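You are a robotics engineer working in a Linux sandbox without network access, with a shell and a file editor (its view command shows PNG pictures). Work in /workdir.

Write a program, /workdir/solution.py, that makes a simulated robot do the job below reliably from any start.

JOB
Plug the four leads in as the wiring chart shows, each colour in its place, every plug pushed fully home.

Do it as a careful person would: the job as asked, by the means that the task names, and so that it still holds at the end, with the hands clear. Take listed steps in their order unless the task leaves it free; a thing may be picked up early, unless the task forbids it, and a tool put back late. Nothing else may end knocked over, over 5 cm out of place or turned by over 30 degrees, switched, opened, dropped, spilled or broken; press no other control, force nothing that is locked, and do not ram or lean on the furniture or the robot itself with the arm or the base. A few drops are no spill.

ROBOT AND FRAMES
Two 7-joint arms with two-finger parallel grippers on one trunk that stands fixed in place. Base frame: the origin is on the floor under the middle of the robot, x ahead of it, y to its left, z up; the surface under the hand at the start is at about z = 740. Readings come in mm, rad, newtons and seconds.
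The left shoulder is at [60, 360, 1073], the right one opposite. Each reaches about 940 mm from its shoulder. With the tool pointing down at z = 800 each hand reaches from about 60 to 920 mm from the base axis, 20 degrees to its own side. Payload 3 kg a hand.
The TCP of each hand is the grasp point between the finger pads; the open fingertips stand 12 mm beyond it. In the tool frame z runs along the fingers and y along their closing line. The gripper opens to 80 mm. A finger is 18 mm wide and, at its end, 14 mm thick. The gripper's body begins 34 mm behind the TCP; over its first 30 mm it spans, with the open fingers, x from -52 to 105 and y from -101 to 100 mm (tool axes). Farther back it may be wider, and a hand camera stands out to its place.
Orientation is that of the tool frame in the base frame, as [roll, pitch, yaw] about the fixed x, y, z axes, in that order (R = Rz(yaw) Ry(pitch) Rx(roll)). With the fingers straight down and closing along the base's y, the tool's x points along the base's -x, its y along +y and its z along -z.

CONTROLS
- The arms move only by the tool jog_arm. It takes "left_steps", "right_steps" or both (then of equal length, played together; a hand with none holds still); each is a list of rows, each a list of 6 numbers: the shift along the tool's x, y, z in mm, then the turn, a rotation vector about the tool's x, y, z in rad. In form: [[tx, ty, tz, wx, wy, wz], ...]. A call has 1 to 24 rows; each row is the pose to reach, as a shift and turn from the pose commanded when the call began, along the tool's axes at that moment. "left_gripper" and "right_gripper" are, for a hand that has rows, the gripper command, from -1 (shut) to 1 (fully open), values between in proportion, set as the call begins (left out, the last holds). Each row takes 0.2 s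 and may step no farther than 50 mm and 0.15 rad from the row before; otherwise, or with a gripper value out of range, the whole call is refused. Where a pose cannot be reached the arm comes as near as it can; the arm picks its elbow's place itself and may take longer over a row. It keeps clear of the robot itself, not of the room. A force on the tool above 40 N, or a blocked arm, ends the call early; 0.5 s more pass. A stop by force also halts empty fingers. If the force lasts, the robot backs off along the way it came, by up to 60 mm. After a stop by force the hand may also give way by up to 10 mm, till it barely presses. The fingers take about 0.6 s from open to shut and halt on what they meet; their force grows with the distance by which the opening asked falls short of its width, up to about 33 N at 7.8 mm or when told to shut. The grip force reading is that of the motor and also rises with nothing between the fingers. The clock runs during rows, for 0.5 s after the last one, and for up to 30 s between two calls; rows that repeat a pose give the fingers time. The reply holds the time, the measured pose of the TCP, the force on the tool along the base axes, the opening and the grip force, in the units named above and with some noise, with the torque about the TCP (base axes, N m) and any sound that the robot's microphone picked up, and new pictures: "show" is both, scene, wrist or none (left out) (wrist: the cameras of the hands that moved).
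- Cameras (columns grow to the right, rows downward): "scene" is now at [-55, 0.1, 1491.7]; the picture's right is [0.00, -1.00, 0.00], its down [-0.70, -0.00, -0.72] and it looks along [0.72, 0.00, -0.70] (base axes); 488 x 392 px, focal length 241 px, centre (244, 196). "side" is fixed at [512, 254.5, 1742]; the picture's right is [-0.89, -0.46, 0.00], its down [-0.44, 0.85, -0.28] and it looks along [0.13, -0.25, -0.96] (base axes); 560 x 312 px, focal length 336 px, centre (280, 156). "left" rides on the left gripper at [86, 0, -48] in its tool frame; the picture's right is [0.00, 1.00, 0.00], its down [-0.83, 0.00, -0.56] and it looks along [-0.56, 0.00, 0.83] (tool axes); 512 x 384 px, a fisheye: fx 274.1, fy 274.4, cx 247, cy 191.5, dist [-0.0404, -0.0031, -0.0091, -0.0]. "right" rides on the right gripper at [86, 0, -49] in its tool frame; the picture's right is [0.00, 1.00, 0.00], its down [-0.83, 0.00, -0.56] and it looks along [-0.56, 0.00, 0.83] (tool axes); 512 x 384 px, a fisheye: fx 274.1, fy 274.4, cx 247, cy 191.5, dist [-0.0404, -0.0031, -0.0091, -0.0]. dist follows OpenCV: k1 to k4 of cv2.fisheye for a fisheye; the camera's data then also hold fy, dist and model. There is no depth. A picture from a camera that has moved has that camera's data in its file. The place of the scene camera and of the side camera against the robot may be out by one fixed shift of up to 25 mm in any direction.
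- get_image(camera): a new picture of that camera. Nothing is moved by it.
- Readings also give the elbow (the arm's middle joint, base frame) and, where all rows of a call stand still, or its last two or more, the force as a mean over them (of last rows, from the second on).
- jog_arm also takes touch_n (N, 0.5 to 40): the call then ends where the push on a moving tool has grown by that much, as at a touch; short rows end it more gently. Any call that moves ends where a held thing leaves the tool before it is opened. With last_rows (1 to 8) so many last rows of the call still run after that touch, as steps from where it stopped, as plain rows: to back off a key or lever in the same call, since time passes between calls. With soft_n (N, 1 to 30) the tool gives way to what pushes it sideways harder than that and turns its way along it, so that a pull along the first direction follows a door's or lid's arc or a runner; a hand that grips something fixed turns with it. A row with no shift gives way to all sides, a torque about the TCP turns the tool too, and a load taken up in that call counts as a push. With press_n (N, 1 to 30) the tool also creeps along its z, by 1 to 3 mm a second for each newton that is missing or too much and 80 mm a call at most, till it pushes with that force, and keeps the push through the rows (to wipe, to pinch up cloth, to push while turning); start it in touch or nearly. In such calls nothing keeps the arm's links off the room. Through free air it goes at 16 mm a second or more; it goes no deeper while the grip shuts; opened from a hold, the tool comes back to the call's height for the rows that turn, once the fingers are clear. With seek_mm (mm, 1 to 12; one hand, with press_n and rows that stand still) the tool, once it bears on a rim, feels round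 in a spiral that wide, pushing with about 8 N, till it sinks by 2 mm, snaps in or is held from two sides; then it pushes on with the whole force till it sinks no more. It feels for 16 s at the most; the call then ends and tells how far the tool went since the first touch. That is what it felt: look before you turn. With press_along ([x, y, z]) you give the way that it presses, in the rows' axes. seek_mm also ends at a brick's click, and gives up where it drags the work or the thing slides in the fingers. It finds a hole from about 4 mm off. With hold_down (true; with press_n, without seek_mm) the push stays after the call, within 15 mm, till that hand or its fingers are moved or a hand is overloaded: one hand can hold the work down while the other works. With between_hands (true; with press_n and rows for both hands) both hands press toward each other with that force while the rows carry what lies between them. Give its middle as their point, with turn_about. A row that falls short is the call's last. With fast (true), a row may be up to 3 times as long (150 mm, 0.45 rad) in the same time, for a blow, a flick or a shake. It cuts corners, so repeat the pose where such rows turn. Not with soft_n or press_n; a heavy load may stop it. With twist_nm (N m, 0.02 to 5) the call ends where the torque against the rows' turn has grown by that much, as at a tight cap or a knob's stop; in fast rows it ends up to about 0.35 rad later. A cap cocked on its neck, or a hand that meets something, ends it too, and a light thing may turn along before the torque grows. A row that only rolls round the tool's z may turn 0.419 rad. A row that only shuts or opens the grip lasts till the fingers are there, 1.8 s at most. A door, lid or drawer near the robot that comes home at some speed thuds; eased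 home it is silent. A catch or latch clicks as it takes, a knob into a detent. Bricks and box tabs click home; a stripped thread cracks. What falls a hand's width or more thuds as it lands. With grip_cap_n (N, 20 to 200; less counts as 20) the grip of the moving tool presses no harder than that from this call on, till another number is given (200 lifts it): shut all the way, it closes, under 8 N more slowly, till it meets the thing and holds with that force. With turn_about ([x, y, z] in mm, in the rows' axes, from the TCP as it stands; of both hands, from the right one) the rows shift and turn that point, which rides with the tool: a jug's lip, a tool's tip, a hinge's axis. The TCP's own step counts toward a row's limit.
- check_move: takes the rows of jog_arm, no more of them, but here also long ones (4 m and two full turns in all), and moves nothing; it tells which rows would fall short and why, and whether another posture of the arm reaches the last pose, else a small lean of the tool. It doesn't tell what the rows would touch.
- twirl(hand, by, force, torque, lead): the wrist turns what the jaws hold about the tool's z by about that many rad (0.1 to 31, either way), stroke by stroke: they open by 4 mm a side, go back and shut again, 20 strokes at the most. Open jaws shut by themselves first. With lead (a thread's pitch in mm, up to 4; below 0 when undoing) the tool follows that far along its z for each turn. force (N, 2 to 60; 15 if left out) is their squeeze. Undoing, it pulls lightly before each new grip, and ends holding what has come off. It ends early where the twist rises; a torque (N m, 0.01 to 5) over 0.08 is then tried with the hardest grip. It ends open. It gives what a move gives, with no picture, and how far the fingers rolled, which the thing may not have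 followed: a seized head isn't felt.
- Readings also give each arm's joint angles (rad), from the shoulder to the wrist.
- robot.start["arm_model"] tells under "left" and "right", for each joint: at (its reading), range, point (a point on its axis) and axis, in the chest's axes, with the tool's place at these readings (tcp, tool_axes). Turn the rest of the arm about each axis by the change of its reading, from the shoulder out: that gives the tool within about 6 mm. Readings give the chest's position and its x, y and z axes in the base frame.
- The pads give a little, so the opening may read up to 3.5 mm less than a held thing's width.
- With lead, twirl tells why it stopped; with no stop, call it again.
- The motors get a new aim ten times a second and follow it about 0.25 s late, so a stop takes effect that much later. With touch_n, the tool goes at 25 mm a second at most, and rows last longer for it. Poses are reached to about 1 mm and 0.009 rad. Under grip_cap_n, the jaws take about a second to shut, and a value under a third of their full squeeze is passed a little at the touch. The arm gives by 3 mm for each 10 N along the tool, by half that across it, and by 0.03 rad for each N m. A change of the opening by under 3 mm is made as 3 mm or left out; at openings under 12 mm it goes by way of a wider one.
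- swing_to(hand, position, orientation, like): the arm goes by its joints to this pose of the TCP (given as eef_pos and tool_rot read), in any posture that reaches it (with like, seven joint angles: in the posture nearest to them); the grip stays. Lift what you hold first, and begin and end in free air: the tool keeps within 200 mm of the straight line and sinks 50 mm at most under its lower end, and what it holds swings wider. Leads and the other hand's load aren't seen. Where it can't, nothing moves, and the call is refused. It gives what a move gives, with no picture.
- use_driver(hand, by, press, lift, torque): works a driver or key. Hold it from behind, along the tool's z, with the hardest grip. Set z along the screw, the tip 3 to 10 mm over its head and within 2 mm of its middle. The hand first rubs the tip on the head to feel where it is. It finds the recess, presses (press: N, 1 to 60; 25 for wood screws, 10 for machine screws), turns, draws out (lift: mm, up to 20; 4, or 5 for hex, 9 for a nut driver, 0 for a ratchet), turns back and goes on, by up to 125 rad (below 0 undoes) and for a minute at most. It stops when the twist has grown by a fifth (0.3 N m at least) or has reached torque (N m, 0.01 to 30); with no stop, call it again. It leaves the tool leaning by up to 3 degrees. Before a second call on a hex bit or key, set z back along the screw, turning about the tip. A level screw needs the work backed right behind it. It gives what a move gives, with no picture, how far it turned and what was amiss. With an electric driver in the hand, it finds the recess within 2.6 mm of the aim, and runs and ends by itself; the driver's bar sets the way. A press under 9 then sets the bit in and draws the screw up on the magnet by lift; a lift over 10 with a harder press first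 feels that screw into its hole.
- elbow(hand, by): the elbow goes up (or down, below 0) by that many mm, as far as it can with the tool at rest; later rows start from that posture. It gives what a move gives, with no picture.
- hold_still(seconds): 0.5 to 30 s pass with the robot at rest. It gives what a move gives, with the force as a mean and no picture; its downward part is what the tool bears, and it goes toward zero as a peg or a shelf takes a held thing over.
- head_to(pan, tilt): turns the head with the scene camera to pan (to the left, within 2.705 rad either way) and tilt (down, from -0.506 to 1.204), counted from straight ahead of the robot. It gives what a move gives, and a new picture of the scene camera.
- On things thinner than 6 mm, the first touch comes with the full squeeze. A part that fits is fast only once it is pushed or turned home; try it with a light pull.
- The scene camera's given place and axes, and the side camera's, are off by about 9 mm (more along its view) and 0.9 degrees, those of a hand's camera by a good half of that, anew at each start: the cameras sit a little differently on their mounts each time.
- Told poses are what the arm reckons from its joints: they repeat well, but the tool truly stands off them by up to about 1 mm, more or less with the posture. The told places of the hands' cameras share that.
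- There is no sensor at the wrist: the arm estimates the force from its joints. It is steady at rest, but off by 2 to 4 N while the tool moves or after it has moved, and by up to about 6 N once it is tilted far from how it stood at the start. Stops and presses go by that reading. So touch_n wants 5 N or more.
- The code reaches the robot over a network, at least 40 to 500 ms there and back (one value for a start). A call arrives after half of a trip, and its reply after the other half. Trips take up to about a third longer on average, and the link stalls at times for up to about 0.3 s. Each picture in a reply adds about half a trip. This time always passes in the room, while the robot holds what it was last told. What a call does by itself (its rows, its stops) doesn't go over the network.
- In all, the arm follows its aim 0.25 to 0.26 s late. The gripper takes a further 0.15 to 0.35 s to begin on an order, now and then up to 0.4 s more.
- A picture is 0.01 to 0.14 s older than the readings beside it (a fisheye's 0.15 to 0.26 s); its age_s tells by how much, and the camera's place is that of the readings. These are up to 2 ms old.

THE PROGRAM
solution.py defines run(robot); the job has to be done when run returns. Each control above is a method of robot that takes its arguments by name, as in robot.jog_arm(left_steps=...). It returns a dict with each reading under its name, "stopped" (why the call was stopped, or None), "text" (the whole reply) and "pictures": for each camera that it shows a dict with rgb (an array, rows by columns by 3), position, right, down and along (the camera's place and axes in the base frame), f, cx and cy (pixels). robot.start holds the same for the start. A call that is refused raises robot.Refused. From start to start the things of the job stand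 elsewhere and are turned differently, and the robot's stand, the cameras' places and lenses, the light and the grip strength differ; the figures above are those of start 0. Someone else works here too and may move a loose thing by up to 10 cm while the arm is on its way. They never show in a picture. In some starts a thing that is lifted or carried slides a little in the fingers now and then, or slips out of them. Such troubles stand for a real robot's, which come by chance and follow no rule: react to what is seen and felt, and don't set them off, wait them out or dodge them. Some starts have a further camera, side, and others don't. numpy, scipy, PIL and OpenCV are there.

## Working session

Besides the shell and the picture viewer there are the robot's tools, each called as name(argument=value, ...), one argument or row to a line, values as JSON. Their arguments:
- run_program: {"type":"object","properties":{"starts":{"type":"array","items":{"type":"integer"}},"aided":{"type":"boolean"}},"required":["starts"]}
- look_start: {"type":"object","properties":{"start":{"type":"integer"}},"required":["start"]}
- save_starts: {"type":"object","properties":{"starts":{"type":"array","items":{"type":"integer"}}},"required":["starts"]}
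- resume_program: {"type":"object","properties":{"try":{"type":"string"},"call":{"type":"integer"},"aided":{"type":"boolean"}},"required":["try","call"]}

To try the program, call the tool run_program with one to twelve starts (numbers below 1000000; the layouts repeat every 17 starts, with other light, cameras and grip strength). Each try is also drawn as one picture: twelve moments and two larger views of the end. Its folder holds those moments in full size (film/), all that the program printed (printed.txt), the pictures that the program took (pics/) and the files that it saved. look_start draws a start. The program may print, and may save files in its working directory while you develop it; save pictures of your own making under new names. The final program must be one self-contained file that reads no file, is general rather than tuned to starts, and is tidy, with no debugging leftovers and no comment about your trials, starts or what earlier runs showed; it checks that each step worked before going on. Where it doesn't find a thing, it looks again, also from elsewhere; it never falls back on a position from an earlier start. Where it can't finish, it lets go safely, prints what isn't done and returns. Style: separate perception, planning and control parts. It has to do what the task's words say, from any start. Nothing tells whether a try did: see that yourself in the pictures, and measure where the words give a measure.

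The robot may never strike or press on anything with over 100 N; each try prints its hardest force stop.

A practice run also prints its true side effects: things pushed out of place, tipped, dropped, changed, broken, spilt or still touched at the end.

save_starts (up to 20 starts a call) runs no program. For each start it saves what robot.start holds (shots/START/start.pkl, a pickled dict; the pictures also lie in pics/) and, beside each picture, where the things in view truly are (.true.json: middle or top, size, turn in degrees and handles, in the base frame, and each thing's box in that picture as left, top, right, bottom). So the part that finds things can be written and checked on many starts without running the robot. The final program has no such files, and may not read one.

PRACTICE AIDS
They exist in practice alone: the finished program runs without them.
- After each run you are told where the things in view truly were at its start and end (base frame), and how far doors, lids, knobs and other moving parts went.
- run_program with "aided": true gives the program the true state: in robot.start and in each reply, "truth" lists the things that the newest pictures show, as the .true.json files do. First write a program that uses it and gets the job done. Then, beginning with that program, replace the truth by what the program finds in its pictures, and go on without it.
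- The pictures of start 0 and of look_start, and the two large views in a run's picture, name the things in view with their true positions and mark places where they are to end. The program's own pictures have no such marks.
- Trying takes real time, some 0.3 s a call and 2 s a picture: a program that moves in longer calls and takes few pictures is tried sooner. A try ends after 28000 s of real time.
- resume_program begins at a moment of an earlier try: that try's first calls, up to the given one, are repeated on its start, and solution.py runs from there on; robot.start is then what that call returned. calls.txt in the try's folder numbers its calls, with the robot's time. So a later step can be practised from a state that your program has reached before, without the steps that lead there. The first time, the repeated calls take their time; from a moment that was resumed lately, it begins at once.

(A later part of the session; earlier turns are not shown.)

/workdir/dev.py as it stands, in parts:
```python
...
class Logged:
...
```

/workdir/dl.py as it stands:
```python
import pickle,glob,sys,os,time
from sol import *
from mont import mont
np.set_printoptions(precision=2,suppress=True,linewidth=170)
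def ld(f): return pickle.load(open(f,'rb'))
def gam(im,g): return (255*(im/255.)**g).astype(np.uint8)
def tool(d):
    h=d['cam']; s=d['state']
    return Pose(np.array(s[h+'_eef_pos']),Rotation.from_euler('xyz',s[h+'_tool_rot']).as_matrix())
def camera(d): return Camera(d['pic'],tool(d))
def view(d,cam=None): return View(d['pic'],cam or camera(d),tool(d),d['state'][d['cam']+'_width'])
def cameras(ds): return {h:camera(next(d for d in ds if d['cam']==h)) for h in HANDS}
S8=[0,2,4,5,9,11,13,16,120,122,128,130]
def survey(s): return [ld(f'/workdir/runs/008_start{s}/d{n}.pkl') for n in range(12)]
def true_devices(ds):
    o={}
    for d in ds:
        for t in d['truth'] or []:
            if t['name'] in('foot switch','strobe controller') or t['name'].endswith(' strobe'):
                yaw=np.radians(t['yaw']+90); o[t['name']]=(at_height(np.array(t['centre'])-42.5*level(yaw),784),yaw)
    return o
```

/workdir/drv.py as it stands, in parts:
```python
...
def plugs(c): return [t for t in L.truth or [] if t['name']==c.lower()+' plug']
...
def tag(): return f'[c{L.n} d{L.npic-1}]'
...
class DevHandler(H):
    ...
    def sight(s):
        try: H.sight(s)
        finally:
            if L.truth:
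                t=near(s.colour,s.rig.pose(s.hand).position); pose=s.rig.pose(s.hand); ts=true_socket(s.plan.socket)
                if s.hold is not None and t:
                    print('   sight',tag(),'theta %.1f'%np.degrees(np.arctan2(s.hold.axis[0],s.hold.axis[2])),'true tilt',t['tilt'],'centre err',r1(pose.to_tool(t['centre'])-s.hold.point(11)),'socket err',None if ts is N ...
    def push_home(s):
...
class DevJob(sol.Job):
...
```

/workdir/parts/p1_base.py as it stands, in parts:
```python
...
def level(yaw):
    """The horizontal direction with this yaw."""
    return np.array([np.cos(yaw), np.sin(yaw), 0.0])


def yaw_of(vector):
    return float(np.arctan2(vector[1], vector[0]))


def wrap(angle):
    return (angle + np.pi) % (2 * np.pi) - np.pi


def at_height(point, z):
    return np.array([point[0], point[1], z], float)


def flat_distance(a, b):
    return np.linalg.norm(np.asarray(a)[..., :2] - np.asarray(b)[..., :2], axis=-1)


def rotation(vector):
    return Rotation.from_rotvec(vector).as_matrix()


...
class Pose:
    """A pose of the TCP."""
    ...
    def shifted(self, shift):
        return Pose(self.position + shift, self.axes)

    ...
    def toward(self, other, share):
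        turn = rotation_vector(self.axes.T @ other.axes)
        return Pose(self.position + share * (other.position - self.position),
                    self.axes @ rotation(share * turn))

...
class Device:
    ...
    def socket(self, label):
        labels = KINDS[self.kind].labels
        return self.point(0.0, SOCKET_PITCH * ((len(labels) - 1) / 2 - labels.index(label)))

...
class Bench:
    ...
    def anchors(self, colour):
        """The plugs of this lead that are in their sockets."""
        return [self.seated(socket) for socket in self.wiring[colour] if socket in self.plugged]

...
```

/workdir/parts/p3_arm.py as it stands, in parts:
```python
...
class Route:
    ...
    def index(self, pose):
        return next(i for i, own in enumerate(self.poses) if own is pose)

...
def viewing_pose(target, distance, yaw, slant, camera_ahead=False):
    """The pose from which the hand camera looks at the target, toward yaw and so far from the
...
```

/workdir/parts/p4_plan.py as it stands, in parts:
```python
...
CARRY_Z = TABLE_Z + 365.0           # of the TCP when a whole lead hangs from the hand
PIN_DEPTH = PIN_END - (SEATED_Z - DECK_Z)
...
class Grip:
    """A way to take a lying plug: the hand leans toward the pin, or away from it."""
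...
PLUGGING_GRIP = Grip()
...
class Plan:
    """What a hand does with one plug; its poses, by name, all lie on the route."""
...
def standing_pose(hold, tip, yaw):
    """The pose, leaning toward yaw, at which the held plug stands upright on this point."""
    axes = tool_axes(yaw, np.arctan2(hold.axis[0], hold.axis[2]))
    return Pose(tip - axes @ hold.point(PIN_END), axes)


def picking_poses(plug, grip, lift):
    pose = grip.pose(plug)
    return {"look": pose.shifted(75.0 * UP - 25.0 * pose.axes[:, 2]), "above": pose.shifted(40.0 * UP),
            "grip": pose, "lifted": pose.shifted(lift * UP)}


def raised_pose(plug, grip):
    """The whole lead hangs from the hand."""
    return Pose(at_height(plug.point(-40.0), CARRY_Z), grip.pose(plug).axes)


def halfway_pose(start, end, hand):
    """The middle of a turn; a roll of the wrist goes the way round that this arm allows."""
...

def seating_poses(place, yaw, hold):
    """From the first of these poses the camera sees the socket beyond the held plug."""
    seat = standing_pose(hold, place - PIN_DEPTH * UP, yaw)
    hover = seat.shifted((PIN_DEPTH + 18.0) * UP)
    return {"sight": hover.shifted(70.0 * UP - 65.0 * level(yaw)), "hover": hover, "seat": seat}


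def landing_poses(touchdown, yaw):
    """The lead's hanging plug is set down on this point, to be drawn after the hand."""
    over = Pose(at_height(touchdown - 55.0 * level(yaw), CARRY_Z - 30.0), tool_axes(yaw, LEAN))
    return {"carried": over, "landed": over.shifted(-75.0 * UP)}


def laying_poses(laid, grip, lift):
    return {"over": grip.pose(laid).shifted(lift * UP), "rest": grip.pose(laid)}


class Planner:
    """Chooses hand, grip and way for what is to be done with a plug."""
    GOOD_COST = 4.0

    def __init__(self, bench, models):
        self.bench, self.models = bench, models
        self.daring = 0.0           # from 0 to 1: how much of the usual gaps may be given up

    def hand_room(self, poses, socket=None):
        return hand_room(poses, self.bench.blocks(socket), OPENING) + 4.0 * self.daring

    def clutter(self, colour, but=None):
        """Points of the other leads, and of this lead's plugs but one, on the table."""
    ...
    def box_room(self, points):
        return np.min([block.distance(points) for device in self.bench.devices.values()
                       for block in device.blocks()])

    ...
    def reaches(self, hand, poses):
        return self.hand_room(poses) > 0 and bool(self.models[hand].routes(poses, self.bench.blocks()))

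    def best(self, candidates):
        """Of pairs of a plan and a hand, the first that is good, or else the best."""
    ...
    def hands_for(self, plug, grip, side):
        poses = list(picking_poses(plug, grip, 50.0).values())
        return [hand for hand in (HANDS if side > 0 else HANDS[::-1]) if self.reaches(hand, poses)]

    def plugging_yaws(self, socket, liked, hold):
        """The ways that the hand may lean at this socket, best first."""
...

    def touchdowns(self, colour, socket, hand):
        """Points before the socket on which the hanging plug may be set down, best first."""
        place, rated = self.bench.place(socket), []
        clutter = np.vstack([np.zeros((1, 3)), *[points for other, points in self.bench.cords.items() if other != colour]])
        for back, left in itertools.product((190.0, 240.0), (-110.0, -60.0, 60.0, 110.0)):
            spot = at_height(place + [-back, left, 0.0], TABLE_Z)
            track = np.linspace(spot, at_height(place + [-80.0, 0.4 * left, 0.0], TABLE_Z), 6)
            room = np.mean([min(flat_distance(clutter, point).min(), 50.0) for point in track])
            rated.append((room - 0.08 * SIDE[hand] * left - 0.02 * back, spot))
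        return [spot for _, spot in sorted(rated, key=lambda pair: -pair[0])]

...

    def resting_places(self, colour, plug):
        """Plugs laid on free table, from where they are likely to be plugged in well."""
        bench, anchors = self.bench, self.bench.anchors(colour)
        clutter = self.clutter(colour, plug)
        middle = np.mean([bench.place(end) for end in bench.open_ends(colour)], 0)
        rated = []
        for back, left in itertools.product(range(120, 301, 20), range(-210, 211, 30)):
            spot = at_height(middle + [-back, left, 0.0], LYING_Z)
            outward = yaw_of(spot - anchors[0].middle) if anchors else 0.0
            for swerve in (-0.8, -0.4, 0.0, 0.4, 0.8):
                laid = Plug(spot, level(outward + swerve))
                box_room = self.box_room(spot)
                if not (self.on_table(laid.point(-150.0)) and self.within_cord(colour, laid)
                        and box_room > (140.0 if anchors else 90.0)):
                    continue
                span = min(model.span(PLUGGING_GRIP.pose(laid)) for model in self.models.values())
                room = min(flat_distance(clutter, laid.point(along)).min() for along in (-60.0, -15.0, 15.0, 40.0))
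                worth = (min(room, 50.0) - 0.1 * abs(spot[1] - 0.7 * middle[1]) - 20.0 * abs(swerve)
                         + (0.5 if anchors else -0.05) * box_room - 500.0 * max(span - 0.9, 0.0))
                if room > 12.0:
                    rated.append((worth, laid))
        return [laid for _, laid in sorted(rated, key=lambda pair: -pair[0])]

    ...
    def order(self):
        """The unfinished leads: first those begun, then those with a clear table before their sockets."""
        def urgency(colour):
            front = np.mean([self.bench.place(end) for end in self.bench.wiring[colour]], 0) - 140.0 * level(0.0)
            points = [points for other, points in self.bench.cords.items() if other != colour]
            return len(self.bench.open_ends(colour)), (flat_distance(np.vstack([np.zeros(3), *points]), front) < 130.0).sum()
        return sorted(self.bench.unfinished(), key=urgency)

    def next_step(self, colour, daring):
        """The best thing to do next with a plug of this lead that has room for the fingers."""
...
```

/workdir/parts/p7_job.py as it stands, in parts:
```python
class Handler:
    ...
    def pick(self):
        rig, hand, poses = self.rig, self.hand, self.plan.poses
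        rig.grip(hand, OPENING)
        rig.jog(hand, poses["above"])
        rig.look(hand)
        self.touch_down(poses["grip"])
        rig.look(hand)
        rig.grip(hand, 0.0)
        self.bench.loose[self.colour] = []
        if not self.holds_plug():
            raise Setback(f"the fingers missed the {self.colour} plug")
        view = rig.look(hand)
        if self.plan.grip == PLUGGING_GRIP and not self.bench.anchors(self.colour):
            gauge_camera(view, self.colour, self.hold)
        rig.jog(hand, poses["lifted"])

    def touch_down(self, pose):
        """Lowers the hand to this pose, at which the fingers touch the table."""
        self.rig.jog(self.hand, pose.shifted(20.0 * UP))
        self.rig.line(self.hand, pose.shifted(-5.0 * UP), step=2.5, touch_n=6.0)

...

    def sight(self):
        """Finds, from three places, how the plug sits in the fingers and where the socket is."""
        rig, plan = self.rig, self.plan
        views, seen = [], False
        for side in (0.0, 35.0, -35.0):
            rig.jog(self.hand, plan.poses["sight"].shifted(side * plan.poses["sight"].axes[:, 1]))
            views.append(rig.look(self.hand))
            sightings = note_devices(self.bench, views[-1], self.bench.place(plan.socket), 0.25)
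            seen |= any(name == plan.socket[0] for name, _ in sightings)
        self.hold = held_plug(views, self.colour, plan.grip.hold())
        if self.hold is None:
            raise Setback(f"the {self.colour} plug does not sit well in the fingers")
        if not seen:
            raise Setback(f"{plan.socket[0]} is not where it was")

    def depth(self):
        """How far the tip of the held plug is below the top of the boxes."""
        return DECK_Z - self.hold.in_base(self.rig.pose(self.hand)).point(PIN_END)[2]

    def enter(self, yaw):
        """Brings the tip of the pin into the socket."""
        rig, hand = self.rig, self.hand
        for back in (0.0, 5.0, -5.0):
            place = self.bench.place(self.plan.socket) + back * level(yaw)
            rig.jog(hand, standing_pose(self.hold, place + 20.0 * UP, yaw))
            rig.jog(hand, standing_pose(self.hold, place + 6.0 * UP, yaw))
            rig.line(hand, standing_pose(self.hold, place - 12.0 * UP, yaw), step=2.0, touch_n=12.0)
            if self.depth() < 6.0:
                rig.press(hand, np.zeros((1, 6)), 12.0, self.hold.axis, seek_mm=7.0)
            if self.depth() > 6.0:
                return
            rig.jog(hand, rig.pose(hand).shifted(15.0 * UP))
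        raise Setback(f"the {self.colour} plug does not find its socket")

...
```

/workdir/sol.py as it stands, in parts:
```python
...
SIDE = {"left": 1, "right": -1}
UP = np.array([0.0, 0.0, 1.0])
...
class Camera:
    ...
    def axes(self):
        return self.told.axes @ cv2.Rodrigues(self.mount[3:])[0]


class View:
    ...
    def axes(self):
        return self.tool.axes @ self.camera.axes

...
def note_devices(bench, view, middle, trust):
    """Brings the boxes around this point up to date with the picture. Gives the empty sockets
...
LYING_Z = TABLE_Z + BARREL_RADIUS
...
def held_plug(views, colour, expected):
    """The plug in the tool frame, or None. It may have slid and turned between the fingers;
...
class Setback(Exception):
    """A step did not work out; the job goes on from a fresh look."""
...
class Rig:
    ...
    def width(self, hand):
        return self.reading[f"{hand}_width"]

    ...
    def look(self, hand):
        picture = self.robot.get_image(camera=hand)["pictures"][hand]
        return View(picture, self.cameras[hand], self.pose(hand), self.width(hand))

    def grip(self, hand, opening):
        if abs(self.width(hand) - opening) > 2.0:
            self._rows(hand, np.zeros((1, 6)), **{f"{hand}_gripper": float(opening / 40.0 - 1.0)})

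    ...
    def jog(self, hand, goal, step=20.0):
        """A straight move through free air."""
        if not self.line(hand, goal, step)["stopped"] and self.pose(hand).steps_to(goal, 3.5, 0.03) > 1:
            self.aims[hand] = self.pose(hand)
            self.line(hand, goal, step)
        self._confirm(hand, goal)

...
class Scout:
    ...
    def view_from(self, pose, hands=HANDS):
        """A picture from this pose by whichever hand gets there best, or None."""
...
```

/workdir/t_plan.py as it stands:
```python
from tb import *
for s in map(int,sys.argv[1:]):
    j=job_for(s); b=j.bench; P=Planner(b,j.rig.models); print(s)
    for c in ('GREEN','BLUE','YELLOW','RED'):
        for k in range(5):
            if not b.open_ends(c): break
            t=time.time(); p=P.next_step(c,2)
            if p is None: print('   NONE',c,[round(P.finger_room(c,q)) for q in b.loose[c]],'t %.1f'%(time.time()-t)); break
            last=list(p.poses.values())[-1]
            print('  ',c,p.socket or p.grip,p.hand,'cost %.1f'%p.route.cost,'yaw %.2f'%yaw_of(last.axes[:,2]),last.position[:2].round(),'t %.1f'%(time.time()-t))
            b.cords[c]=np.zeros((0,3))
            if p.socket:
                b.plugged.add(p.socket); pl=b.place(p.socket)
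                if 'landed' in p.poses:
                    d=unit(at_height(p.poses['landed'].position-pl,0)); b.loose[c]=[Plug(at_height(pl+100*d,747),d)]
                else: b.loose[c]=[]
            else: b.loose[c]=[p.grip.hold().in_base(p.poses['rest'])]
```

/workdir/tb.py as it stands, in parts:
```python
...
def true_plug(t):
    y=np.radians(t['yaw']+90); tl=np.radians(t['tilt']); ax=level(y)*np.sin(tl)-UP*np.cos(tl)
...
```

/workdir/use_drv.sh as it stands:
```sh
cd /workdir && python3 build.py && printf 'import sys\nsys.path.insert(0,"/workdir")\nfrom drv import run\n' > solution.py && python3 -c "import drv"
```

View /workdir/v/a.png

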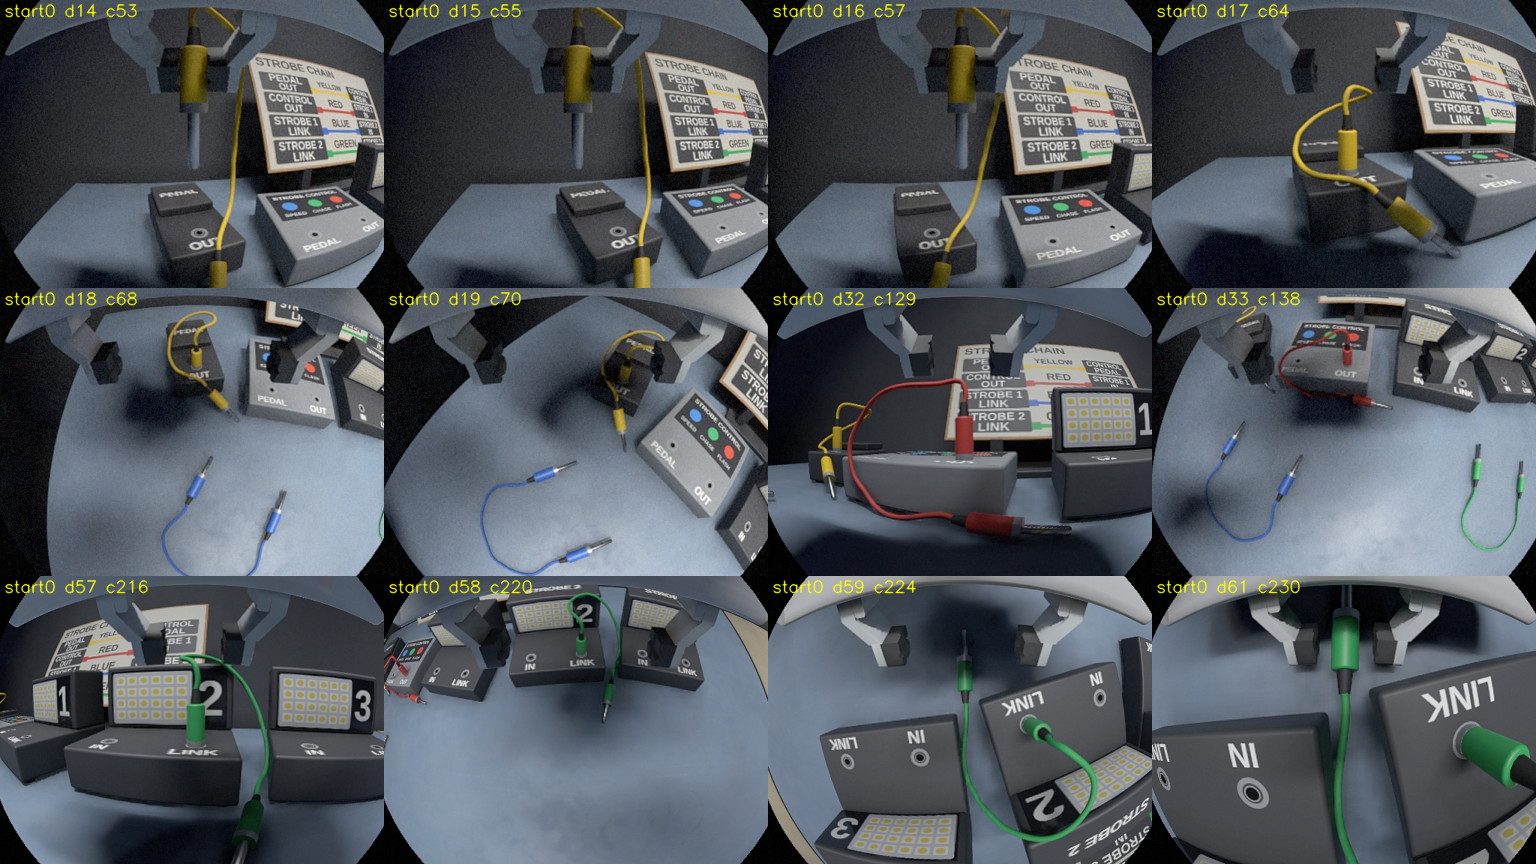

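```bash
cd /workdir
for r in 016_start0 016_start5; do for f in runs/$r/d*.pkl; do n=${f##*/d}; n=${n%.pkl}; [ $n -gt 130 ] && rm $f; done; rm -rf runs/$r/pics; done
python3 - <<'EOF'
from dl import *
d=ld('runs/016_start0/d57.pkl')
for t in d['truth']:
    if 'green' in t['name']: print(t)
EOF
python3 - <<'EOF'
p='/workdir/parts/p4_plan.py'; s=open(p).read()
old=s[s.index('def seating_poses'):s.index('def laying_poses')]
new='''def seating_poses(place, yaw, hold):
    seat = standing_pose(hold, place - PIN_DEPTH * UP, yaw)
    return {"hover": seat.shifted((PIN_DEPTH + 8.0) * UP), "seat": seat}


def nearing_poses(hover, start, hand):
    """For a lead's second plug; the camera sees the socket beyond it."""
    sight = hover.shifted(70.0 * UP - 65.0 * level(yaw_of(hover.axes[:, 2])))
    return {"halfway": halfway_pose(start, sight, hand), "sight": sight,
            "low": hover.shifted(20.0 * UP - 45.0 * level(yaw_of(hover.axes[:, 2])))}


def landing_poses(hover, outward, back):
    """For a lead's first plug: the hanging one is set down so far out from the socket, and drawn
    after the hand as low as can be, so that it stays away from the box."""
    carried = Pose(at_height(hover.position + back * outward, CARRY_Z - 30.0), hover.axes)
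    return {"carried": carried, "landed": carried.shifted(-75.0 * UP),
            "sight": hover.shifted(135.0 * outward + 75.0 * UP), "low": hover.shifted(105.0 * outward)}


'''
s=s.replace(old,new)
old=s[s.index('    def touchdowns('):s.index('    def resting_places')]
new='''    def trails(self, colour, socket):
        """Directions out from the socket along which the lead's other plug may be drawn, best first."""
        place = at_height(self.bench.place(socket), LYING_Z)
        clutter = np.vstack([np.zeros((1, 3)), *[points for other, points in self.bench.cords.items() if other != colour]])

        def worth(outward):
            room = np.mean([min(flat_distance(clutter, place + way * outward).min(), 40.0) for way in (100, 130, 160, 200)])
            return 0.5 * room + self.box_room(place + 110.0 * outward)

        return sorted((level(np.pi + swerve) for swerve in (0.0, 0.25, -0.25, 0.5, -0.5)), key=worth, reverse=True)

    def curl(self, colour, plug):
        """1 if the plug's cord will bend to the left of the hand that holds it upright, else -1."""
        offsets = self.bench.cords[colour] - plug.middle
        return 1.0 if (offsets @ PLUGGING_GRIP.pose(plug).axes[:, 1]).sum() > 0 else -1.0

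    def plugging(self, colour, plug, socket):
        """A plan that puts this plug into this socket, or None."""
        place, first = self.bench.place(socket), not self.bench.anchors(colour)
        hold, start = PLUGGING_GRIP.hold(), picking_poses(plug, PLUGGING_GRIP, 100.0)

        def candidates():
            for hand in self.hands_for(plug, PLUGGING_GRIP, plug.middle[1] + place[1]):
                liked = self.TWIST * self.curl(colour, plug) if first and self.TWIST else -0.15 * SIDE[hand]
                for yaw in self.plugging_yaws(socket, liked, hold)[:5]:
                    ending = seating_poses(place, yaw, hold)
                    if not self.reaches(hand, list(ending.values())):
                        continue
                    if first:
                        ways = [{"raised": raised_pose(plug, PLUGGING_GRIP)} | landing_poses(ending["hover"], outward, back)
                                for outward in self.trails(colour, socket)[:2] for back in (270.0, 220.0)]
                    else:
                        ways = [nearing_poses(ending["hover"], start["lifted"], hand)]
                    for way in ways:
                        yield Plan(colour, plug, PLUGGING_GRIP, start | way | ending, socket), hand

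        return self.best(candidates())

'''
s=s.replace(old,new)
s=s.replace("    GOOD_COST = 4.0\n","    GOOD_COST = 4.0\n    TWIST = 0.0\n")
open(p,'w').write(s)
p='/workdir/parts/p7_job.py'; s=open(p).read()
old=s[s.index('    def sight(self):'):s.index('    def depth(self):')]
new='''    def sight(self):
        """Finds how the plug sits in the fingers and where the socket is."""
        rig, plan = self.rig, self.plan
        views, seen = [], False
        for pose in (plan.poses["sight"], plan.poses["sight"].toward(plan.poses["low"], 0.5), plan.poses["low"]):
            rig.jog(self.hand, pose)
            views.append(rig.look(self.hand))
            sightings = note_devices(self.bench, views[-1], self.bench.place(plan.socket), 0.2)
            seen |= any(name == plan.socket[0] for name, _ in sightings)
        self.hold = held_plug(views, self.colour, plan.grip.hold())
        if self.hold is None:
            raise Setback(f"the {self.colour} plug does not sit well in the fingers")
        self.seen = seen

'''
s=s.replace(old,new)
s=s.replace('''            rig.jog(hand, standing_pose(self.hold, place + 20.0 * UP, yaw))
            rig.jog(hand, standing_pose(self.hold, place + 6.0 * UP, yaw))
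''','''            rig.jog(hand, standing_pose(self.hold, place + 8.0 * UP, yaw))
''')
s=s.replace('''        rig.jog(hand, poses["above"])
        rig.look(hand)
        self.touch_down(poses["grip"])
        rig.look(hand)
''','''        rig.jog(hand, poses["above"])
        self.touch_down(poses["grip"])
''')
open(p,'w').write(s)
s=open('/workdir/drv.py').read()
s=s.replace("'w',s.rig.width(s.hand))","'w',s.rig.width(s.hand),'seen',getattr(s,'seen',None))")
open('/workdir/drv.py','w').write(s)
EOF
cat > exb.py <<'EOF'
"""first plugs only: where does the other plug end up?"""
import drv
from drv import *
def run(robot):
    L=drv.L=Logged(robot); j=DevJob(L); j.scout.survey(); b=j.bench; k=int(robot.start['left_eef_pos'][0]*10)
    print(sorted(b.devices))
    for i in range(4):
        j.planner.TWIST=(0,.65)[(i+k)%2]
        cs=[c for c in j.planner.order() if not b.anchors(c)]
        plan=next(filter(None,(j.planner.next_step(c,d) for d in (0,1) for c in cs)),None)
        if plan is None: print('none'); break
        c=plan.colour; curl=j.planner.curl(c,plan.plug)
        try:
            h=DevHandler(j.rig,j.scout,j.planner,plan); h.run()
        except Setback as e: print('SETBACK',tag(),e); continue
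        if not plan.socket: continue
        pl=b.place(plan.socket); dev=b.devices[plan.socket[0]]
        for yaw in (0,.7,-.7): j.scout.view_from(viewing_pose(at_height(pl-90*level(0),740),290,yaw,.45),[plan.hand])
        T=[t for t in plugs(c) if flat_distance(t['centre'],pl)>8]
        if T:
            t=T[0]; R=rotation(UP*dev.yaw); q=true_plug(t)
            print('B',tag(),plan.socket,'twist',j.planner.TWIST,'curl',curl,'yaw %.2f'%(yaw_of(plan.poses['seat'].axes[:,2])-dev.yaw),'trail %.2f'%wrap(yaw_of(plan.poses['low'].position-plan.poses['hover'].position)-np.pi-dev.yaw),
              'centre',((np.array(t['centre'])-at_height(pl,740))@R).round(),'dir %.0f'%np.degrees(wrap(2*(yaw_of(q.axis)-dev.yaw))/2),'tilt',t['tilt'],'room %.0f'%j.planner.box_room(at_height(t['centre'],760)))
EOF
python3 build.py && printf 'import sys\nsys.path.insert(0,"/workdir")\nfrom exb import run\n' > solution.py && sed -i 's/P.next_step(c,2)/P.next_step(c,0)/' t_plan.py && python3 -c "import exb" && timeout 500 python3 t_plan.py 0 5
```

```text
{'name': 'green lead', 'centre': [849.0, -285.0, 817.0], 'corners': [[878.0, -270.0, 859.0], [844.0, -237.0, 859.0], [790.0, -304.0, 754.0], [859.0, -319.0, 779.0]], 'top_z': 863.0}
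{'name': 'green plug', 'centre': [756.0, -296.0, 748.0], 'size': [14.0, 14.0, 76.0], 'yaw': 93.0, 'tilt': 81, 'foot_top_z': [733.0, 764.0]}
{'name': 'green plug', 'centre': [820.0, -255.0, 792.0], 'size': [14.0, 14.0, 76.0], 'yaw': 97.0, 'tilt': 1, 'foot_top_z': [754.0, 830.0]}
0
   GREEN ('STROBE 2', 'LINK') right cost 3.2 yaw 0.30 [ 812. -257.] t 0.7
   GREEN Grip(lean=-0.3, camera_ahead=True) right cost 0.2 yaw -0.62 [ 583. -203.] t 0.6
   GREEN ('STROBE 3', 'IN') right cost 0.4 yaw 0.15 [ 817. -355.] t 0.1
   BLUE ('STROBE 1', 'LINK') left cost 2.4 yaw -0.15 [784. -56.] t 0.2
   BLUE Grip(lean=-0.3, camera_ahead=True) right cost 0.1 yaw -0.28 [552. -85.] t 0.6
   BLUE ('STROBE 2', 'IN') right cost 0.4 yaw 0.15 [ 806. -176.] t 0.1
   YELLOW ('PEDAL', 'OUT') left cost 1.5 yaw -0.15 [862. 326.] t 0.3
   YELLOW Grip(lean=-0.3, camera_ahead=True) left cost 0.2 yaw 1.16 [647. 241.] t 0.6
   YELLOW ('CONTROL', 'PEDAL') left cost 0.4 yaw -0.15 [820. 214.] t 0.2
   RED ('CONTROL', 'OUT') right cost 3.0 yaw 0.30 [809. 131.] t 2.1
   RED Grip(lean=-0.3, camera_ahead=True) left cost 0.8 yaw 1.02 [586.  80.] t 0.6
   RED ('STROBE 1', 'IN') left cost 0.3 yaw -0.15 [799.  23.] t 0.2
5
   GREEN ('STROBE 2', 'LINK') right cost 2.8 yaw 0.15 [ 727. -136.] t 0.2
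   GREEN Grip(lean=-0.3, camera_ahead=True) right cost 0.2 yaw -0.05 [ 489. -122.] t 0.9
   GREEN ('STROBE 3', 'IN') right cost 1.1 yaw 0.45 [ 703. -246.] t 0.4
   BLUE ('STROBE 1', 'LINK') left cost 2.9 yaw -0.15 [701.  32.] t 0.2
   BLUE Grip(lean=-0.3, camera_ahead=True) right cost 0.1 yaw 0.64 [475. -26.] t 0.7
   BLUE ('STROBE 2', 'IN') right cost 0.4 yaw 0.15 [728. -56.] t 0.2
   YELLOW ('PEDAL', 'OUT') left cost 2.9 yaw -0.30 [729. 424.] t 2.7
   YELLOW Grip(lean=-0.3, camera_ahead=True) left cost 0.1 yaw -0.15 [497. 458.] t 0.8
   YELLOW ('CONTROL', 'PEDAL') left cost 0.6 yaw -0.45 [691. 312.] t 0.4
   RED ('CONTROL', 'OUT') right cost 1.9 yaw 0.15 [697. 227.] t 2.3
   RED Grip(lean=-0.3, camera_ahead=True) left cost 1.4 yaw 0.24 [466. 171.] t 0.9
   RED ('STROBE 1', 'IN') left cost 1.4 yaw -0.30 [700. 114.] t 0.4
```

run_program(
  starts=[0,5,6,7],
  aided=true,
)

```text
start 0: the program ran to its end; ended at 324 s after 206 calls; force stops 3, the hardest at 42 N; side effects: none; picture: runs/017_start0/film.png
truly, at the start (base frame, mm): yellow lead middle [558.0, 45.0, 743.0]; yellow plug middle [658.0, 97.0, 747.0], turned -94.0 degrees; yellow plug middle [649.0, -23.0, 747.0], turned -94.0 degrees; red lead middle [585.0, -362.0, 743.0]; red plug middle [672.0, -290.0, 747.0], turned -82.0 degrees; red plug middle [688.0, -409.0, 747.0], turned -82.0 degrees; blue lead middle [593.0, 311.0, 743.0]; blue plug middle [706.0, 320.0, 747.0], turned -117.0 degrees; blue plug middle [651.0, 214.0, 747.0], turned -117.0 degrees; green lead middle [552.0, -101.0, 743.0]; green plug middle [662.0, -76.0, 747.0], turned -109.0 degrees; green plug middle [623.0, -189.0, 747.0], turned -109.0 degrees; second strobe middle [859.0, -212.0, 799.0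], turned -86.0 degrees; first strobe middle [841.0, -26.0, 799.0], turned -101.0 degrees; strobe controller middle [864.0, 167.0, 762.0], turned -98.0 degrees; third strobe middle [861.0, -399.0, 799.0], turned -98.0 degrees
truly, at the end (base frame, mm): yellow lead middle [748.0, 277.0, 751.0]; yellow plug middle [732.0, 271.0, 747.0], turned 56.0 degrees; yellow plug middle [727.0, 369.0, 747.0], turned 50.0 degrees; red lead middle [787.0, 89.0, 810.0]; red plug middle [807.0, 22.0, 792.0], turned 115.0 degrees; red plug middle [678.0, 73.0, 748.0], turned 114.0 degrees; blue lead middle [791.0, -108.0, 805.0]; blue plug middle [696.0, -66.0, 747.0], turned 52.0 degrees; blue plug middle [792.0, -57.0, 792.0], turned 75.0 degrees; green lead middle [801.0, -191.0, 815.0]; green plug middle [820.0, -255.0, 792.0], turned 101.0 degrees; green plug middle [694.0, -218.0, 748.0], turned 119.0 degrees; first strobe middle [841.0, -26.0, 799.0], turned -101.0 degrees; second strobe middle [859.0, -212.0, 799.0], turned -86.0 degrees; strobe controller middle [864.0, 167.0, 762.0], turned -98.0 degrees; wiring chart middle [1034.0, -21.0, 882.0], turned -90.0 degrees
['CONTROL', 'PEDAL', 'STROBE 1', 'STROBE 2', 'STROBE 3']
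[c30 d9] YELLOW ('PEDAL', 'OUT') left cost 3.8 yaw -0.15 daring 0 t 51.9
   aim [c34 d10] err along -0.4 across 2.6 up 0.0 yaw -0 tilt 90
   sight [c55 d14] theta 59.9 true tilt 4 centre err [-3.3  1.9  0.8] socket err [ 3.5 -1. ] w 13.2 seen True
   enter calls 3 yaw -0.15
   push [c64 d14] from 11.5 to 31.4 calls 6 False [-4.9 -2.   6.1]
not home
   end [c68 d15] [825.0, 329.0, 824.0] 28
B [c77 d18] ('PEDAL', 'OUT') twist 0 curl 1.0 yaw -0.39 trail -0.24 centre [-149.  -17.    7.] dir -48 tilt 90 room 78
[c77 d18] RED ('STROBE 1', 'IN') right cost 1.6 yaw 0.45 daring 0 t 134.3
   aim [c86 d19] err along 1.0 across -0.6 up 0.0 yaw 0 tilt 90
   sight [c107 d23] theta 45.5 true tilt 1 centre err [-0.1 -0.4 -0.4] socket err [-0.1  0.4] w 13.0 seen True
   enter calls 2 yaw 0.45
   push [c110 d23] from 10.5 to 30.0 calls 1 True [-3.2 -2.  18.3]
   end [c113 d24] [807.0, 21.0, 792.0] 0
B [c121 d27] ('STROBE 1', 'IN') twist 0.65 curl 1.0 yaw 0.65 trail -0.05 centre [-136.   25.    8.] dir 35 tilt 87 room 106
[c121 d27] GREEN ('STROBE 2', 'LINK') right cost 3.6 yaw 0.15 daring 0 t 202.3
   aim [c125 d28] err along 0.8 across 0.2 up 0.0 yaw -0 tilt 90
   sight [c145 d32] theta 46.2 true tilt 1 centre err [-0.2 -0.6  0.7] socket err [0.1 0.5] w 13.0 seen True
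   enter calls 2 yaw 0.15
   push [c148 d32] from 10.2 to 29.9 calls 1 True [-4.  -1.1 18.4]
   end [c151 d33] [820.0, -255.0, 792.0] 1
B [c160 d36] ('STROBE 2', 'LINK') twist 0 curl 1.0 yaw 0.08 trail -0.07 centre [-123.   45.    8.] dir 25 tilt 81 room 93
[c160 d36] BLUE ('STROBE 1', 'LINK') left cost 2.0 yaw -0.30 daring 0 t 255.8
   aim [c167 d37] err along -1.1 across 0.4 up 0.0 yaw 0 tilt 90
   sight [c190 d41] theta 50.2 true tilt 5 centre err [0.3 0.7 0.3] socket err [ 1.7 -0.5] w 12.8 seen True
   enter calls 3 yaw -0.30
   push [c194 d41] from 17.8 to 29.7 calls 1 True [-2.3  4.2 12.4]
   end [c197 d42] [792.0, -57.0, 792.0] 1
B [c206 d45] ('STROBE 1', 'LINK') twist 0.65 curl -1.0 yaw -0.10 trail -0.05 centre [-94. -27.   7.] dir -27 tilt 90 room 64

start 5: the program ran to its end; ended at 300 s after 201 calls; force stops 2, the hardest at 43 N; side effects: none; picture: runs/017_start5/film.png
truly, at the start (base frame, mm): yellow lead middle [445.0, 171.0, 743.0]; yellow plug middle [531.0, 245.0, 747.0], turned -81.0 degrees; yellow plug middle [549.0, 126.0, 747.0], turned -81.0 degrees; red lead middle [526.0, -301.0, 743.0]; red plug middle [623.0, -243.0, 747.0], turned -91.0 degrees; red plug middle [620.0, -363.0, 747.0], turned -91.0 degrees; blue lead middle [479.0, 380.0, 743.0]; blue plug middle [575.0, 439.0, 747.0], turned -91.0 degrees; blue plug middle [574.0, 319.0, 747.0], turned -91.0 degrees; green lead middle [508.0, -14.0, 743.0]; green plug middle [621.0, -28.0, 747.0], turned -129.0 degrees; green plug middle [545.0, -121.0, 747.0], turned -129.0 degrees; second strobe middle [778.0, -96.0, 799.0], turned -91.0 degrees; third strobe middle [752.0, -283.0, 799.0], turned -91.0 degrees; first strobe middle [751.0, 72.0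, 799.0], turned -89.0 degrees; strobe controller middle [744.0, 272.0, 762.0], turned -85.0 degrees
truly, at the end (base frame, mm): yellow lead middle [744.0, 378.0, 804.0]; yellow plug middle [643.0, 410.0, 747.0], turned 61.0 degrees; yellow plug middle [737.0, 422.0, 792.0], turned 77.0 degrees; red lead middle [675.0, 291.0, 810.0]; red plug middle [705.0, 228.0, 792.0], turned 118.0 degrees; red plug middle [572.0, 257.0, 748.0], turned 125.0 degrees; blue lead middle [683.0, -25.0, 804.0]; blue plug middle [585.0, 18.0, 747.0], turned 50.0 degrees; blue plug middle [708.0, 32.0, 792.0], turned 52.0 degrees; green lead middle [712.0, -117.0, 800.0]; green plug middle [575.0, -150.0, 748.0], turned -78.0 degrees; green plug middle [734.0, -135.0, 792.0], turned 96.0 degrees; strobe controller middle [744.0, 272.0, 762.0], turned -85.0 degrees; first strobe middle [751.0, 72.0, 799.0], turned -89.0 degrees; foot switch middle [779.0, 427.0, 768.0], turned -83.0 degrees; second strobe middle [778.0, -96.0, 799.0], turned -91.0 degrees
['CONTROL', 'PEDAL', 'STROBE 1', 'STROBE 2', 'STROBE 3']
[c30 d9] GREEN ('STROBE 2', 'LINK') right cost 2.7 yaw 0.15 daring 0 t 50.5
   aim [c36 d10] err along 0.0 across 0.0 up 0.0 yaw 0 tilt 90
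   sight [c57 d14] theta 46.7 true tilt 1 centre err [-0.9 -0.1 -0.4] socket err [-0.1  0.3] w 13.0 seen True
   enter calls 2 yaw 0.15
   push [c60 d14] from 11.0 to 30.5 calls 1 True [-2.  -0.5 20.2]
   end [c63 d15] [734.0, -135.0, 792.0] 1
B [c71 d18] ('STROBE 2', 'LINK') twist 0 curl -1.0 yaw 0.17 trail 0.02 centre [-159.  -18.    8.] dir 13 tilt 81 room 121
[c71 d18] BLUE ('STROBE 1', 'LINK') left cost 3.1 yaw -0.60 daring 0 t 112.3
   aim [c77 d19] err along 2.8 across -0.1 up 0.0 yaw -1 tilt 90
   sight [c101 d23] theta 46.9 true tilt 0 centre err [ 0.1 -1.1  0.9] socket err [-1.3  2.2] w 13.0 seen True
   enter calls 2 yaw -0.60
   push [c104 d23] from 10.8 to 29.6 calls 1 True [-2.1 -0.7 18.2]
   end [c107 d24] [708.0, 32.0, 792.0] 1
B [c116 d27] ('STROBE 1', 'LINK') twist 0.65 curl -1.0 yaw -0.61 trail -0.01 centre [-123.  -14.    7.] dir -41 tilt 90 room 93
[c116 d27] YELLOW ('PEDAL', 'OUT') left cost 2.9 yaw -0.30 daring 0 t 175.9
   aim [c120 d28] err along 2.8 across -1.5 up 0.0 yaw -1 tilt 90
   sight [c141 d32] theta 47.9 true tilt 4 centre err [ 0.3 -0.1  2. ] socket err [-0.9  1.8] w 13.3 seen True
   enter calls 2 yaw -0.30
   push [c144 d32] from 10.2 to 29.2 calls 1 True [-4.6 -4.8 18.2]
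   end [c147 d33] [737.0, 422.0, 792.0] 0
B [c155 d36] ('PEDAL', 'OUT') twist 0 curl -1.0 yaw -0.42 trail -0.37 centre [-94.  -2.   7.] dir -37 tilt 90 room 64
[c155 d36] RED ('CONTROL', 'OUT') right cost 1.5 yaw 0.60 daring 0 t 228.8
   aim [c161 d37] err along -0.1 across -1.0 up 0.0 yaw -2 tilt 90
   sight [c184 d41] theta 47.0 true tilt 3 centre err [-0.1 -0.2 -0.1] socket err [0.7 1.1] w 13.3 seen True
   enter calls 2 yaw 0.60
   push [c192 d41] from 10.7 to 33.9 calls 6 True [ 2.5  4.5 24.6]
   end [c196 d42] [705.0, 228.0, 792.0] 0
B [c201 d44] ('CONTROL', 'OUT') twist 0.65 curl 1.0 yaw 0.52 trail -0.08 centre [-131.   38.    8.] dir 30 tilt 87 room 101

start 6: the program ran to its end; ended at 333 s after 197 calls; force stops 0; side effects: none; picture: runs/017_start6/film.png
truly, at the start (base frame, mm): yellow lead middle [529.0, 96.0, 743.0]; yellow plug middle [641.0, 85.0, 747.0], turned -127.0 degrees; yellow plug middle [568.0, -10.0, 747.0], turned -127.0 degrees; red lead middle [539.0, -321.0, 743.0]; red plug middle [649.0, -295.0, 747.0], turned -109.0 degrees; red plug middle [609.0, -409.0, 747.0], turned -109.0 degrees; blue lead middle [541.0, 221.0, 743.0]; blue plug middle [600.0, 317.0, 747.0], turned -64.0 degrees; blue plug middle [653.0, 210.0, 747.0], turned -64.0 degrees; green lead middle [542.0, -180.0, 743.0]; green plug middle [620.0, -97.0, 747.0], turned -75.0 degrees; green plug middle [651.0, -213.0, 747.0], turned -75.0 degrees; second strobe middle [802.0, -215.0, 799.0], turned -90.0 degrees; strobe controller middle [802.0, 158.0, 762.0], turned -100.0 degrees; third strobe middle [810.0, -412.0, 799.0], turned -89.0 degrees; foot switch middle [827.0, 313.0, 768.0], turned -81.0 degrees
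truly, at the end (base frame, mm): yellow lead middle [783.0, 266.0, 804.0]; yellow plug middle [691.0, 321.0, 747.0], turned 51.0 degrees; yellow plug middle [785.0, 307.0, 792.0], turned 70.0 degrees; red lead middle [735.0, 184.0, 805.0]; red plug middle [753.0, 126.0, 792.0], turned 127.0 degrees; red plug middle [636.0, 145.0, 747.0], turned 127.0 degrees; blue lead middle [736.0, -128.0, 807.0]; blue plug middle [632.0, -89.0, 747.0], turned 52.0 degrees; blue plug middle [768.0, -68.0, 792.0], turned 53.0 degrees; green lead middle [727.0, -211.0, 794.0]; green plug middle [664.0, -304.0, 747.0], turned -24.0 degrees; green plug middle [760.0, -255.0, 792.0], turned 101.0 degrees; first strobe middle [814.0, -32.0, 799.0], turned -95.0 degrees; second strobe middle [802.0, -215.0, 799.0], turned -90.0 degrees; strobe controller middle [802.0, 158.0, 762.0], turned -100.0 degrees; wiring chart middle [985.0, -33.0, 882.0], turned -92.0 degrees
['CONTROL', 'PEDAL', 'STROBE 1', 'STROBE 2', 'STROBE 3']
[c30 d9] YELLOW ('PEDAL', 'OUT') left cost 2.7 yaw -0.30 daring 0 t 57.8
   aim [c34 d10] err along 1.2 across -0.0 up 0.0 yaw -0 tilt 90
   sight [c56 d14] theta 45.7 true tilt 0 centre err [ 0.3 -0.3  0.3] socket err [-0.1  0.8] w 13.2 seen True
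   enter calls 2 yaw -0.30
   push [c59 d14] from 10.0 to 29.2 calls 1 True [-3.8  0.2 19.2]
   end [c62 d15] [785.0, 307.0, 792.0] 0
B [c70 d18] ('PEDAL', 'OUT') twist 0 curl -1.0 yaw -0.42 trail -0.37 centre [-92.  25.   7.] dir -46 tilt 89 room 62
[c70 d18] RED ('CONTROL', 'OUT') right cost 1.0 yaw 0.60 daring 0 t 125.2
   aim [c76 d19] err along 2.3 across 0.5 up 0.0 yaw 1 tilt 90
   sight [c98 d23] theta 46.4 true tilt 0 centre err [1.7 0.3 1.4] socket err [0.2 0.5] w 13.2 seen True
   enter calls 3 yaw 0.60
   push [c102 d23] from 17.6 to 28.7 calls 1 True [-1.6 -3.5 17.9]
   end [c105 d24] [753.0, 126.0, 792.0] 1
B [c113 d27] ('CONTROL', 'OUT') twist 0.65 curl 1.0 yaw 0.78 trail 0.18 centre [-119.   -3.    7.] dir 47 tilt 90 room 89
[c113 d27] GREEN ('STROBE 2', 'LINK') right cost 3.3 yaw 0.15 daring 0 t 195.4
   aim [c119 d28] err along 2.9 across -0.6 up 0.0 yaw 0 tilt 90
   sight [c142 d32] theta 45.7 true tilt 0 centre err [ 0.8 -0.4  1.5] socket err [0.9 0.2] w 13.2 seen True
   enter calls 2 yaw 0.15
   push [c145 d32] from 9.7 to 28.7 calls 1 True [-3.1 -3.8 23. ]
   end [c148 d33] [760.0, -255.0, 792.0] 0
B [c156 d36] ('STROBE 2', 'LINK') twist 0 curl -1.0 yaw 0.15 trail -0.00 centre [-96. -49.   7.] dir 66 tilt 90 room 68
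[c156 d36] BLUE ('STROBE 1', 'LINK') left cost 1.1 yaw -0.60 daring 0 t 264.8
   aim [c162 d37] err along 0.8 across -0.3 up 0.0 yaw -2 tilt 90
   sight [c183 d41] theta 46.2 true tilt 0 centre err [ 0.1 -0.3  0.3] socket err [-0.5  0.6] w 13.2 seen True
   enter calls 2 yaw -0.60
   push [c186 d41] from 10.4 to 29.5 calls 1 True [-2.8  0.8 16.3]
   end [c189 d42] [768.0, -68.0, 792.0] 1
B [c197 d45] ('STROBE 1', 'LINK') twist 0.65 curl -1.0 yaw -0.51 trail 0.09 centre [-133.  -34.    7.] dir -33 tilt 88 room 103

start 7: the program ran to its end; ended at 339 s after 191 calls; force stops 4, the hardest at 40 N; side effects: none; picture: runs/017_start7/film.png
truly, at the start (base frame, mm): yellow lead middle [491.0, 87.0, 743.0]; yellow plug middle [602.0, 107.0, 747.0], turned -111.0 degrees; yellow plug middle [558.0, -5.0, 747.0], turned -111.0 degrees; red lead middle [403.0, -285.0, 743.0]; red plug middle [515.0, -265.0, 747.0], turned -112.0 degrees; red plug middle [470.0, -377.0, 747.0], turned -112.0 degrees; blue lead middle [545.0, 422.0, 743.0]; blue plug middle [655.0, 449.0, 747.0], turned -108.0 degrees; blue plug middle [617.0, 335.0, 747.0], turned -108.0 degrees; green lead middle [514.0, -176.0, 743.0]; green plug middle [610.0, -116.0, 747.0], turned -90.0 degrees; green plug middle [611.0, -236.0, 747.0], turned -90.0 degrees; strobe controller middle [746.0, 205.0, 762.0], turned -99.0 degrees; foot switch middle [789.0, 349.0, 768.0], turned -92.0 degrees; first strobe middle [748.0, 22.0, 799.0], turned -86.0 degrees; second strobe middle [765.0, -168.0, 799.0], turned -93.0 degrees
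truly, at the end (base frame, mm): yellow lead middle [741.0, 292.0, 819.0]; yellow plug middle [747.0, 351.0, 792.0], turned 65.0 degrees; yellow plug middle [641.0, 329.0, 758.0], turned -120.0 degrees; red lead middle [368.0, -308.0, 743.0]; red plug middle [455.0, -277.0, 747.0], turned -112.0 degrees; red plug middle [468.0, -375.0, 747.0], turned -99.0 degrees; blue lead middle [618.0, -22.0, 775.0]; blue plug middle [567.0, -65.0, 747.0], turned 102.0 degrees; blue plug middle [605.0, 26.0, 747.0], turned 147.0 degrees; green lead middle [696.0, -148.0, 806.0]; green plug middle [721.0, -206.0, 792.0], turned 99.0 degrees; green plug middle [589.0, -185.0, 747.0], turned 125.0 degrees; third strobe middle [794.0, -340.0, 799.0], turned -88.0 degrees; second strobe middle [765.0, -168.0, 799.0], turned -93.0 degrees
['CONTROL', 'PEDAL', 'STROBE 1', 'STROBE 2', 'STROBE 3']
[c30 d9] GREEN ('STROBE 2', 'LINK') right cost 2.6 yaw 0.15 daring 0 t 57.1
   aim [c36 d10] err along 2.7 across 0.4 up 0.0 yaw -0 tilt 90
   sight [c58 d14] theta 44.8 true tilt 1 centre err [0.8 0.4 0.4] socket err [ 0.4 -1.8] w 13.2 seen True
   enter calls 2 yaw 0.15
   push [c61 d14] from 10.3 to 28.8 calls 1 True [ 0.2  0.5 23.2]
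   end [c64 d15] [721.0, -206.0, 792.0] 0
B [c72 d18] ('STROBE 2', 'LINK') twist 0 curl 1.0 yaw 0.19 trail 0.04 centre [-129.   23.    8.] dir 35 tilt 86 room 99
[c72 d18] BLUE ('STROBE 1', 'LINK') left cost 2.2 yaw -0.45 daring 0 t 128.7
   aim [c78 d19] err along 2.1 across 0.9 up 0.0 yaw 1 tilt 90
   sight [c102 d23] theta 56.4 true tilt 0 centre err [-2.2  0.6  2.4] socket err [0.4 0.1] w 13.2 seen True
   enter calls 3 yaw -0.45
   push [c111 d23] from 11.9 to 39.4 calls 6 False [-1.2 -1.5  0.6]
not home
   end [c114 d24] [679.0, 15.0, 797.0] 74
B [c122 d27] ('STROBE 1', 'LINK') twist 0.65 curl -1.0 yaw -0.52 trail 0.18 centre [-145.  -34.    7.] dir 8 tilt 90 room 115
[c122 d27] YELLOW ('PEDAL', 'OUT') left cost 2.4 yaw -0.45 daring 0 t 232.5
   aim [c126 d28] err along 1.5 across 0.1 up 0.0 yaw -0 tilt 90
   sight [c148 d32] theta 46.4 true tilt 1 centre err [0.8 0.2 1.4] socket err [0.5 1.6] w 13.2 seen True
   enter calls 2 yaw -0.45
   push [c151 d32] from 9.8 to 28.4 calls 1 True [-8.3 -2.5 18.8]
   end [c154 d33] [747.0, 351.0, 792.0] 0
B [c162 d36] ('PEDAL', 'OUT') twist 0 curl 1.0 yaw -0.45 trail 0.00 centre [-106.  -23.   18.] dir -30 tilt 64 room 60
[c162 d36] RED ('STROBE 1', 'IN') left cost 2.3 yaw -0.45 daring 0 t 295.7
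   aim [c166 d37] err along 1.3 across -0.4 up 0.0 yaw -0 tilt 90
SETBACK [c191 d38] stopped (right hand): the force on the tool passed its limit at 40 N (the readings are from after the stop); the commanded pose is now the measured one
```

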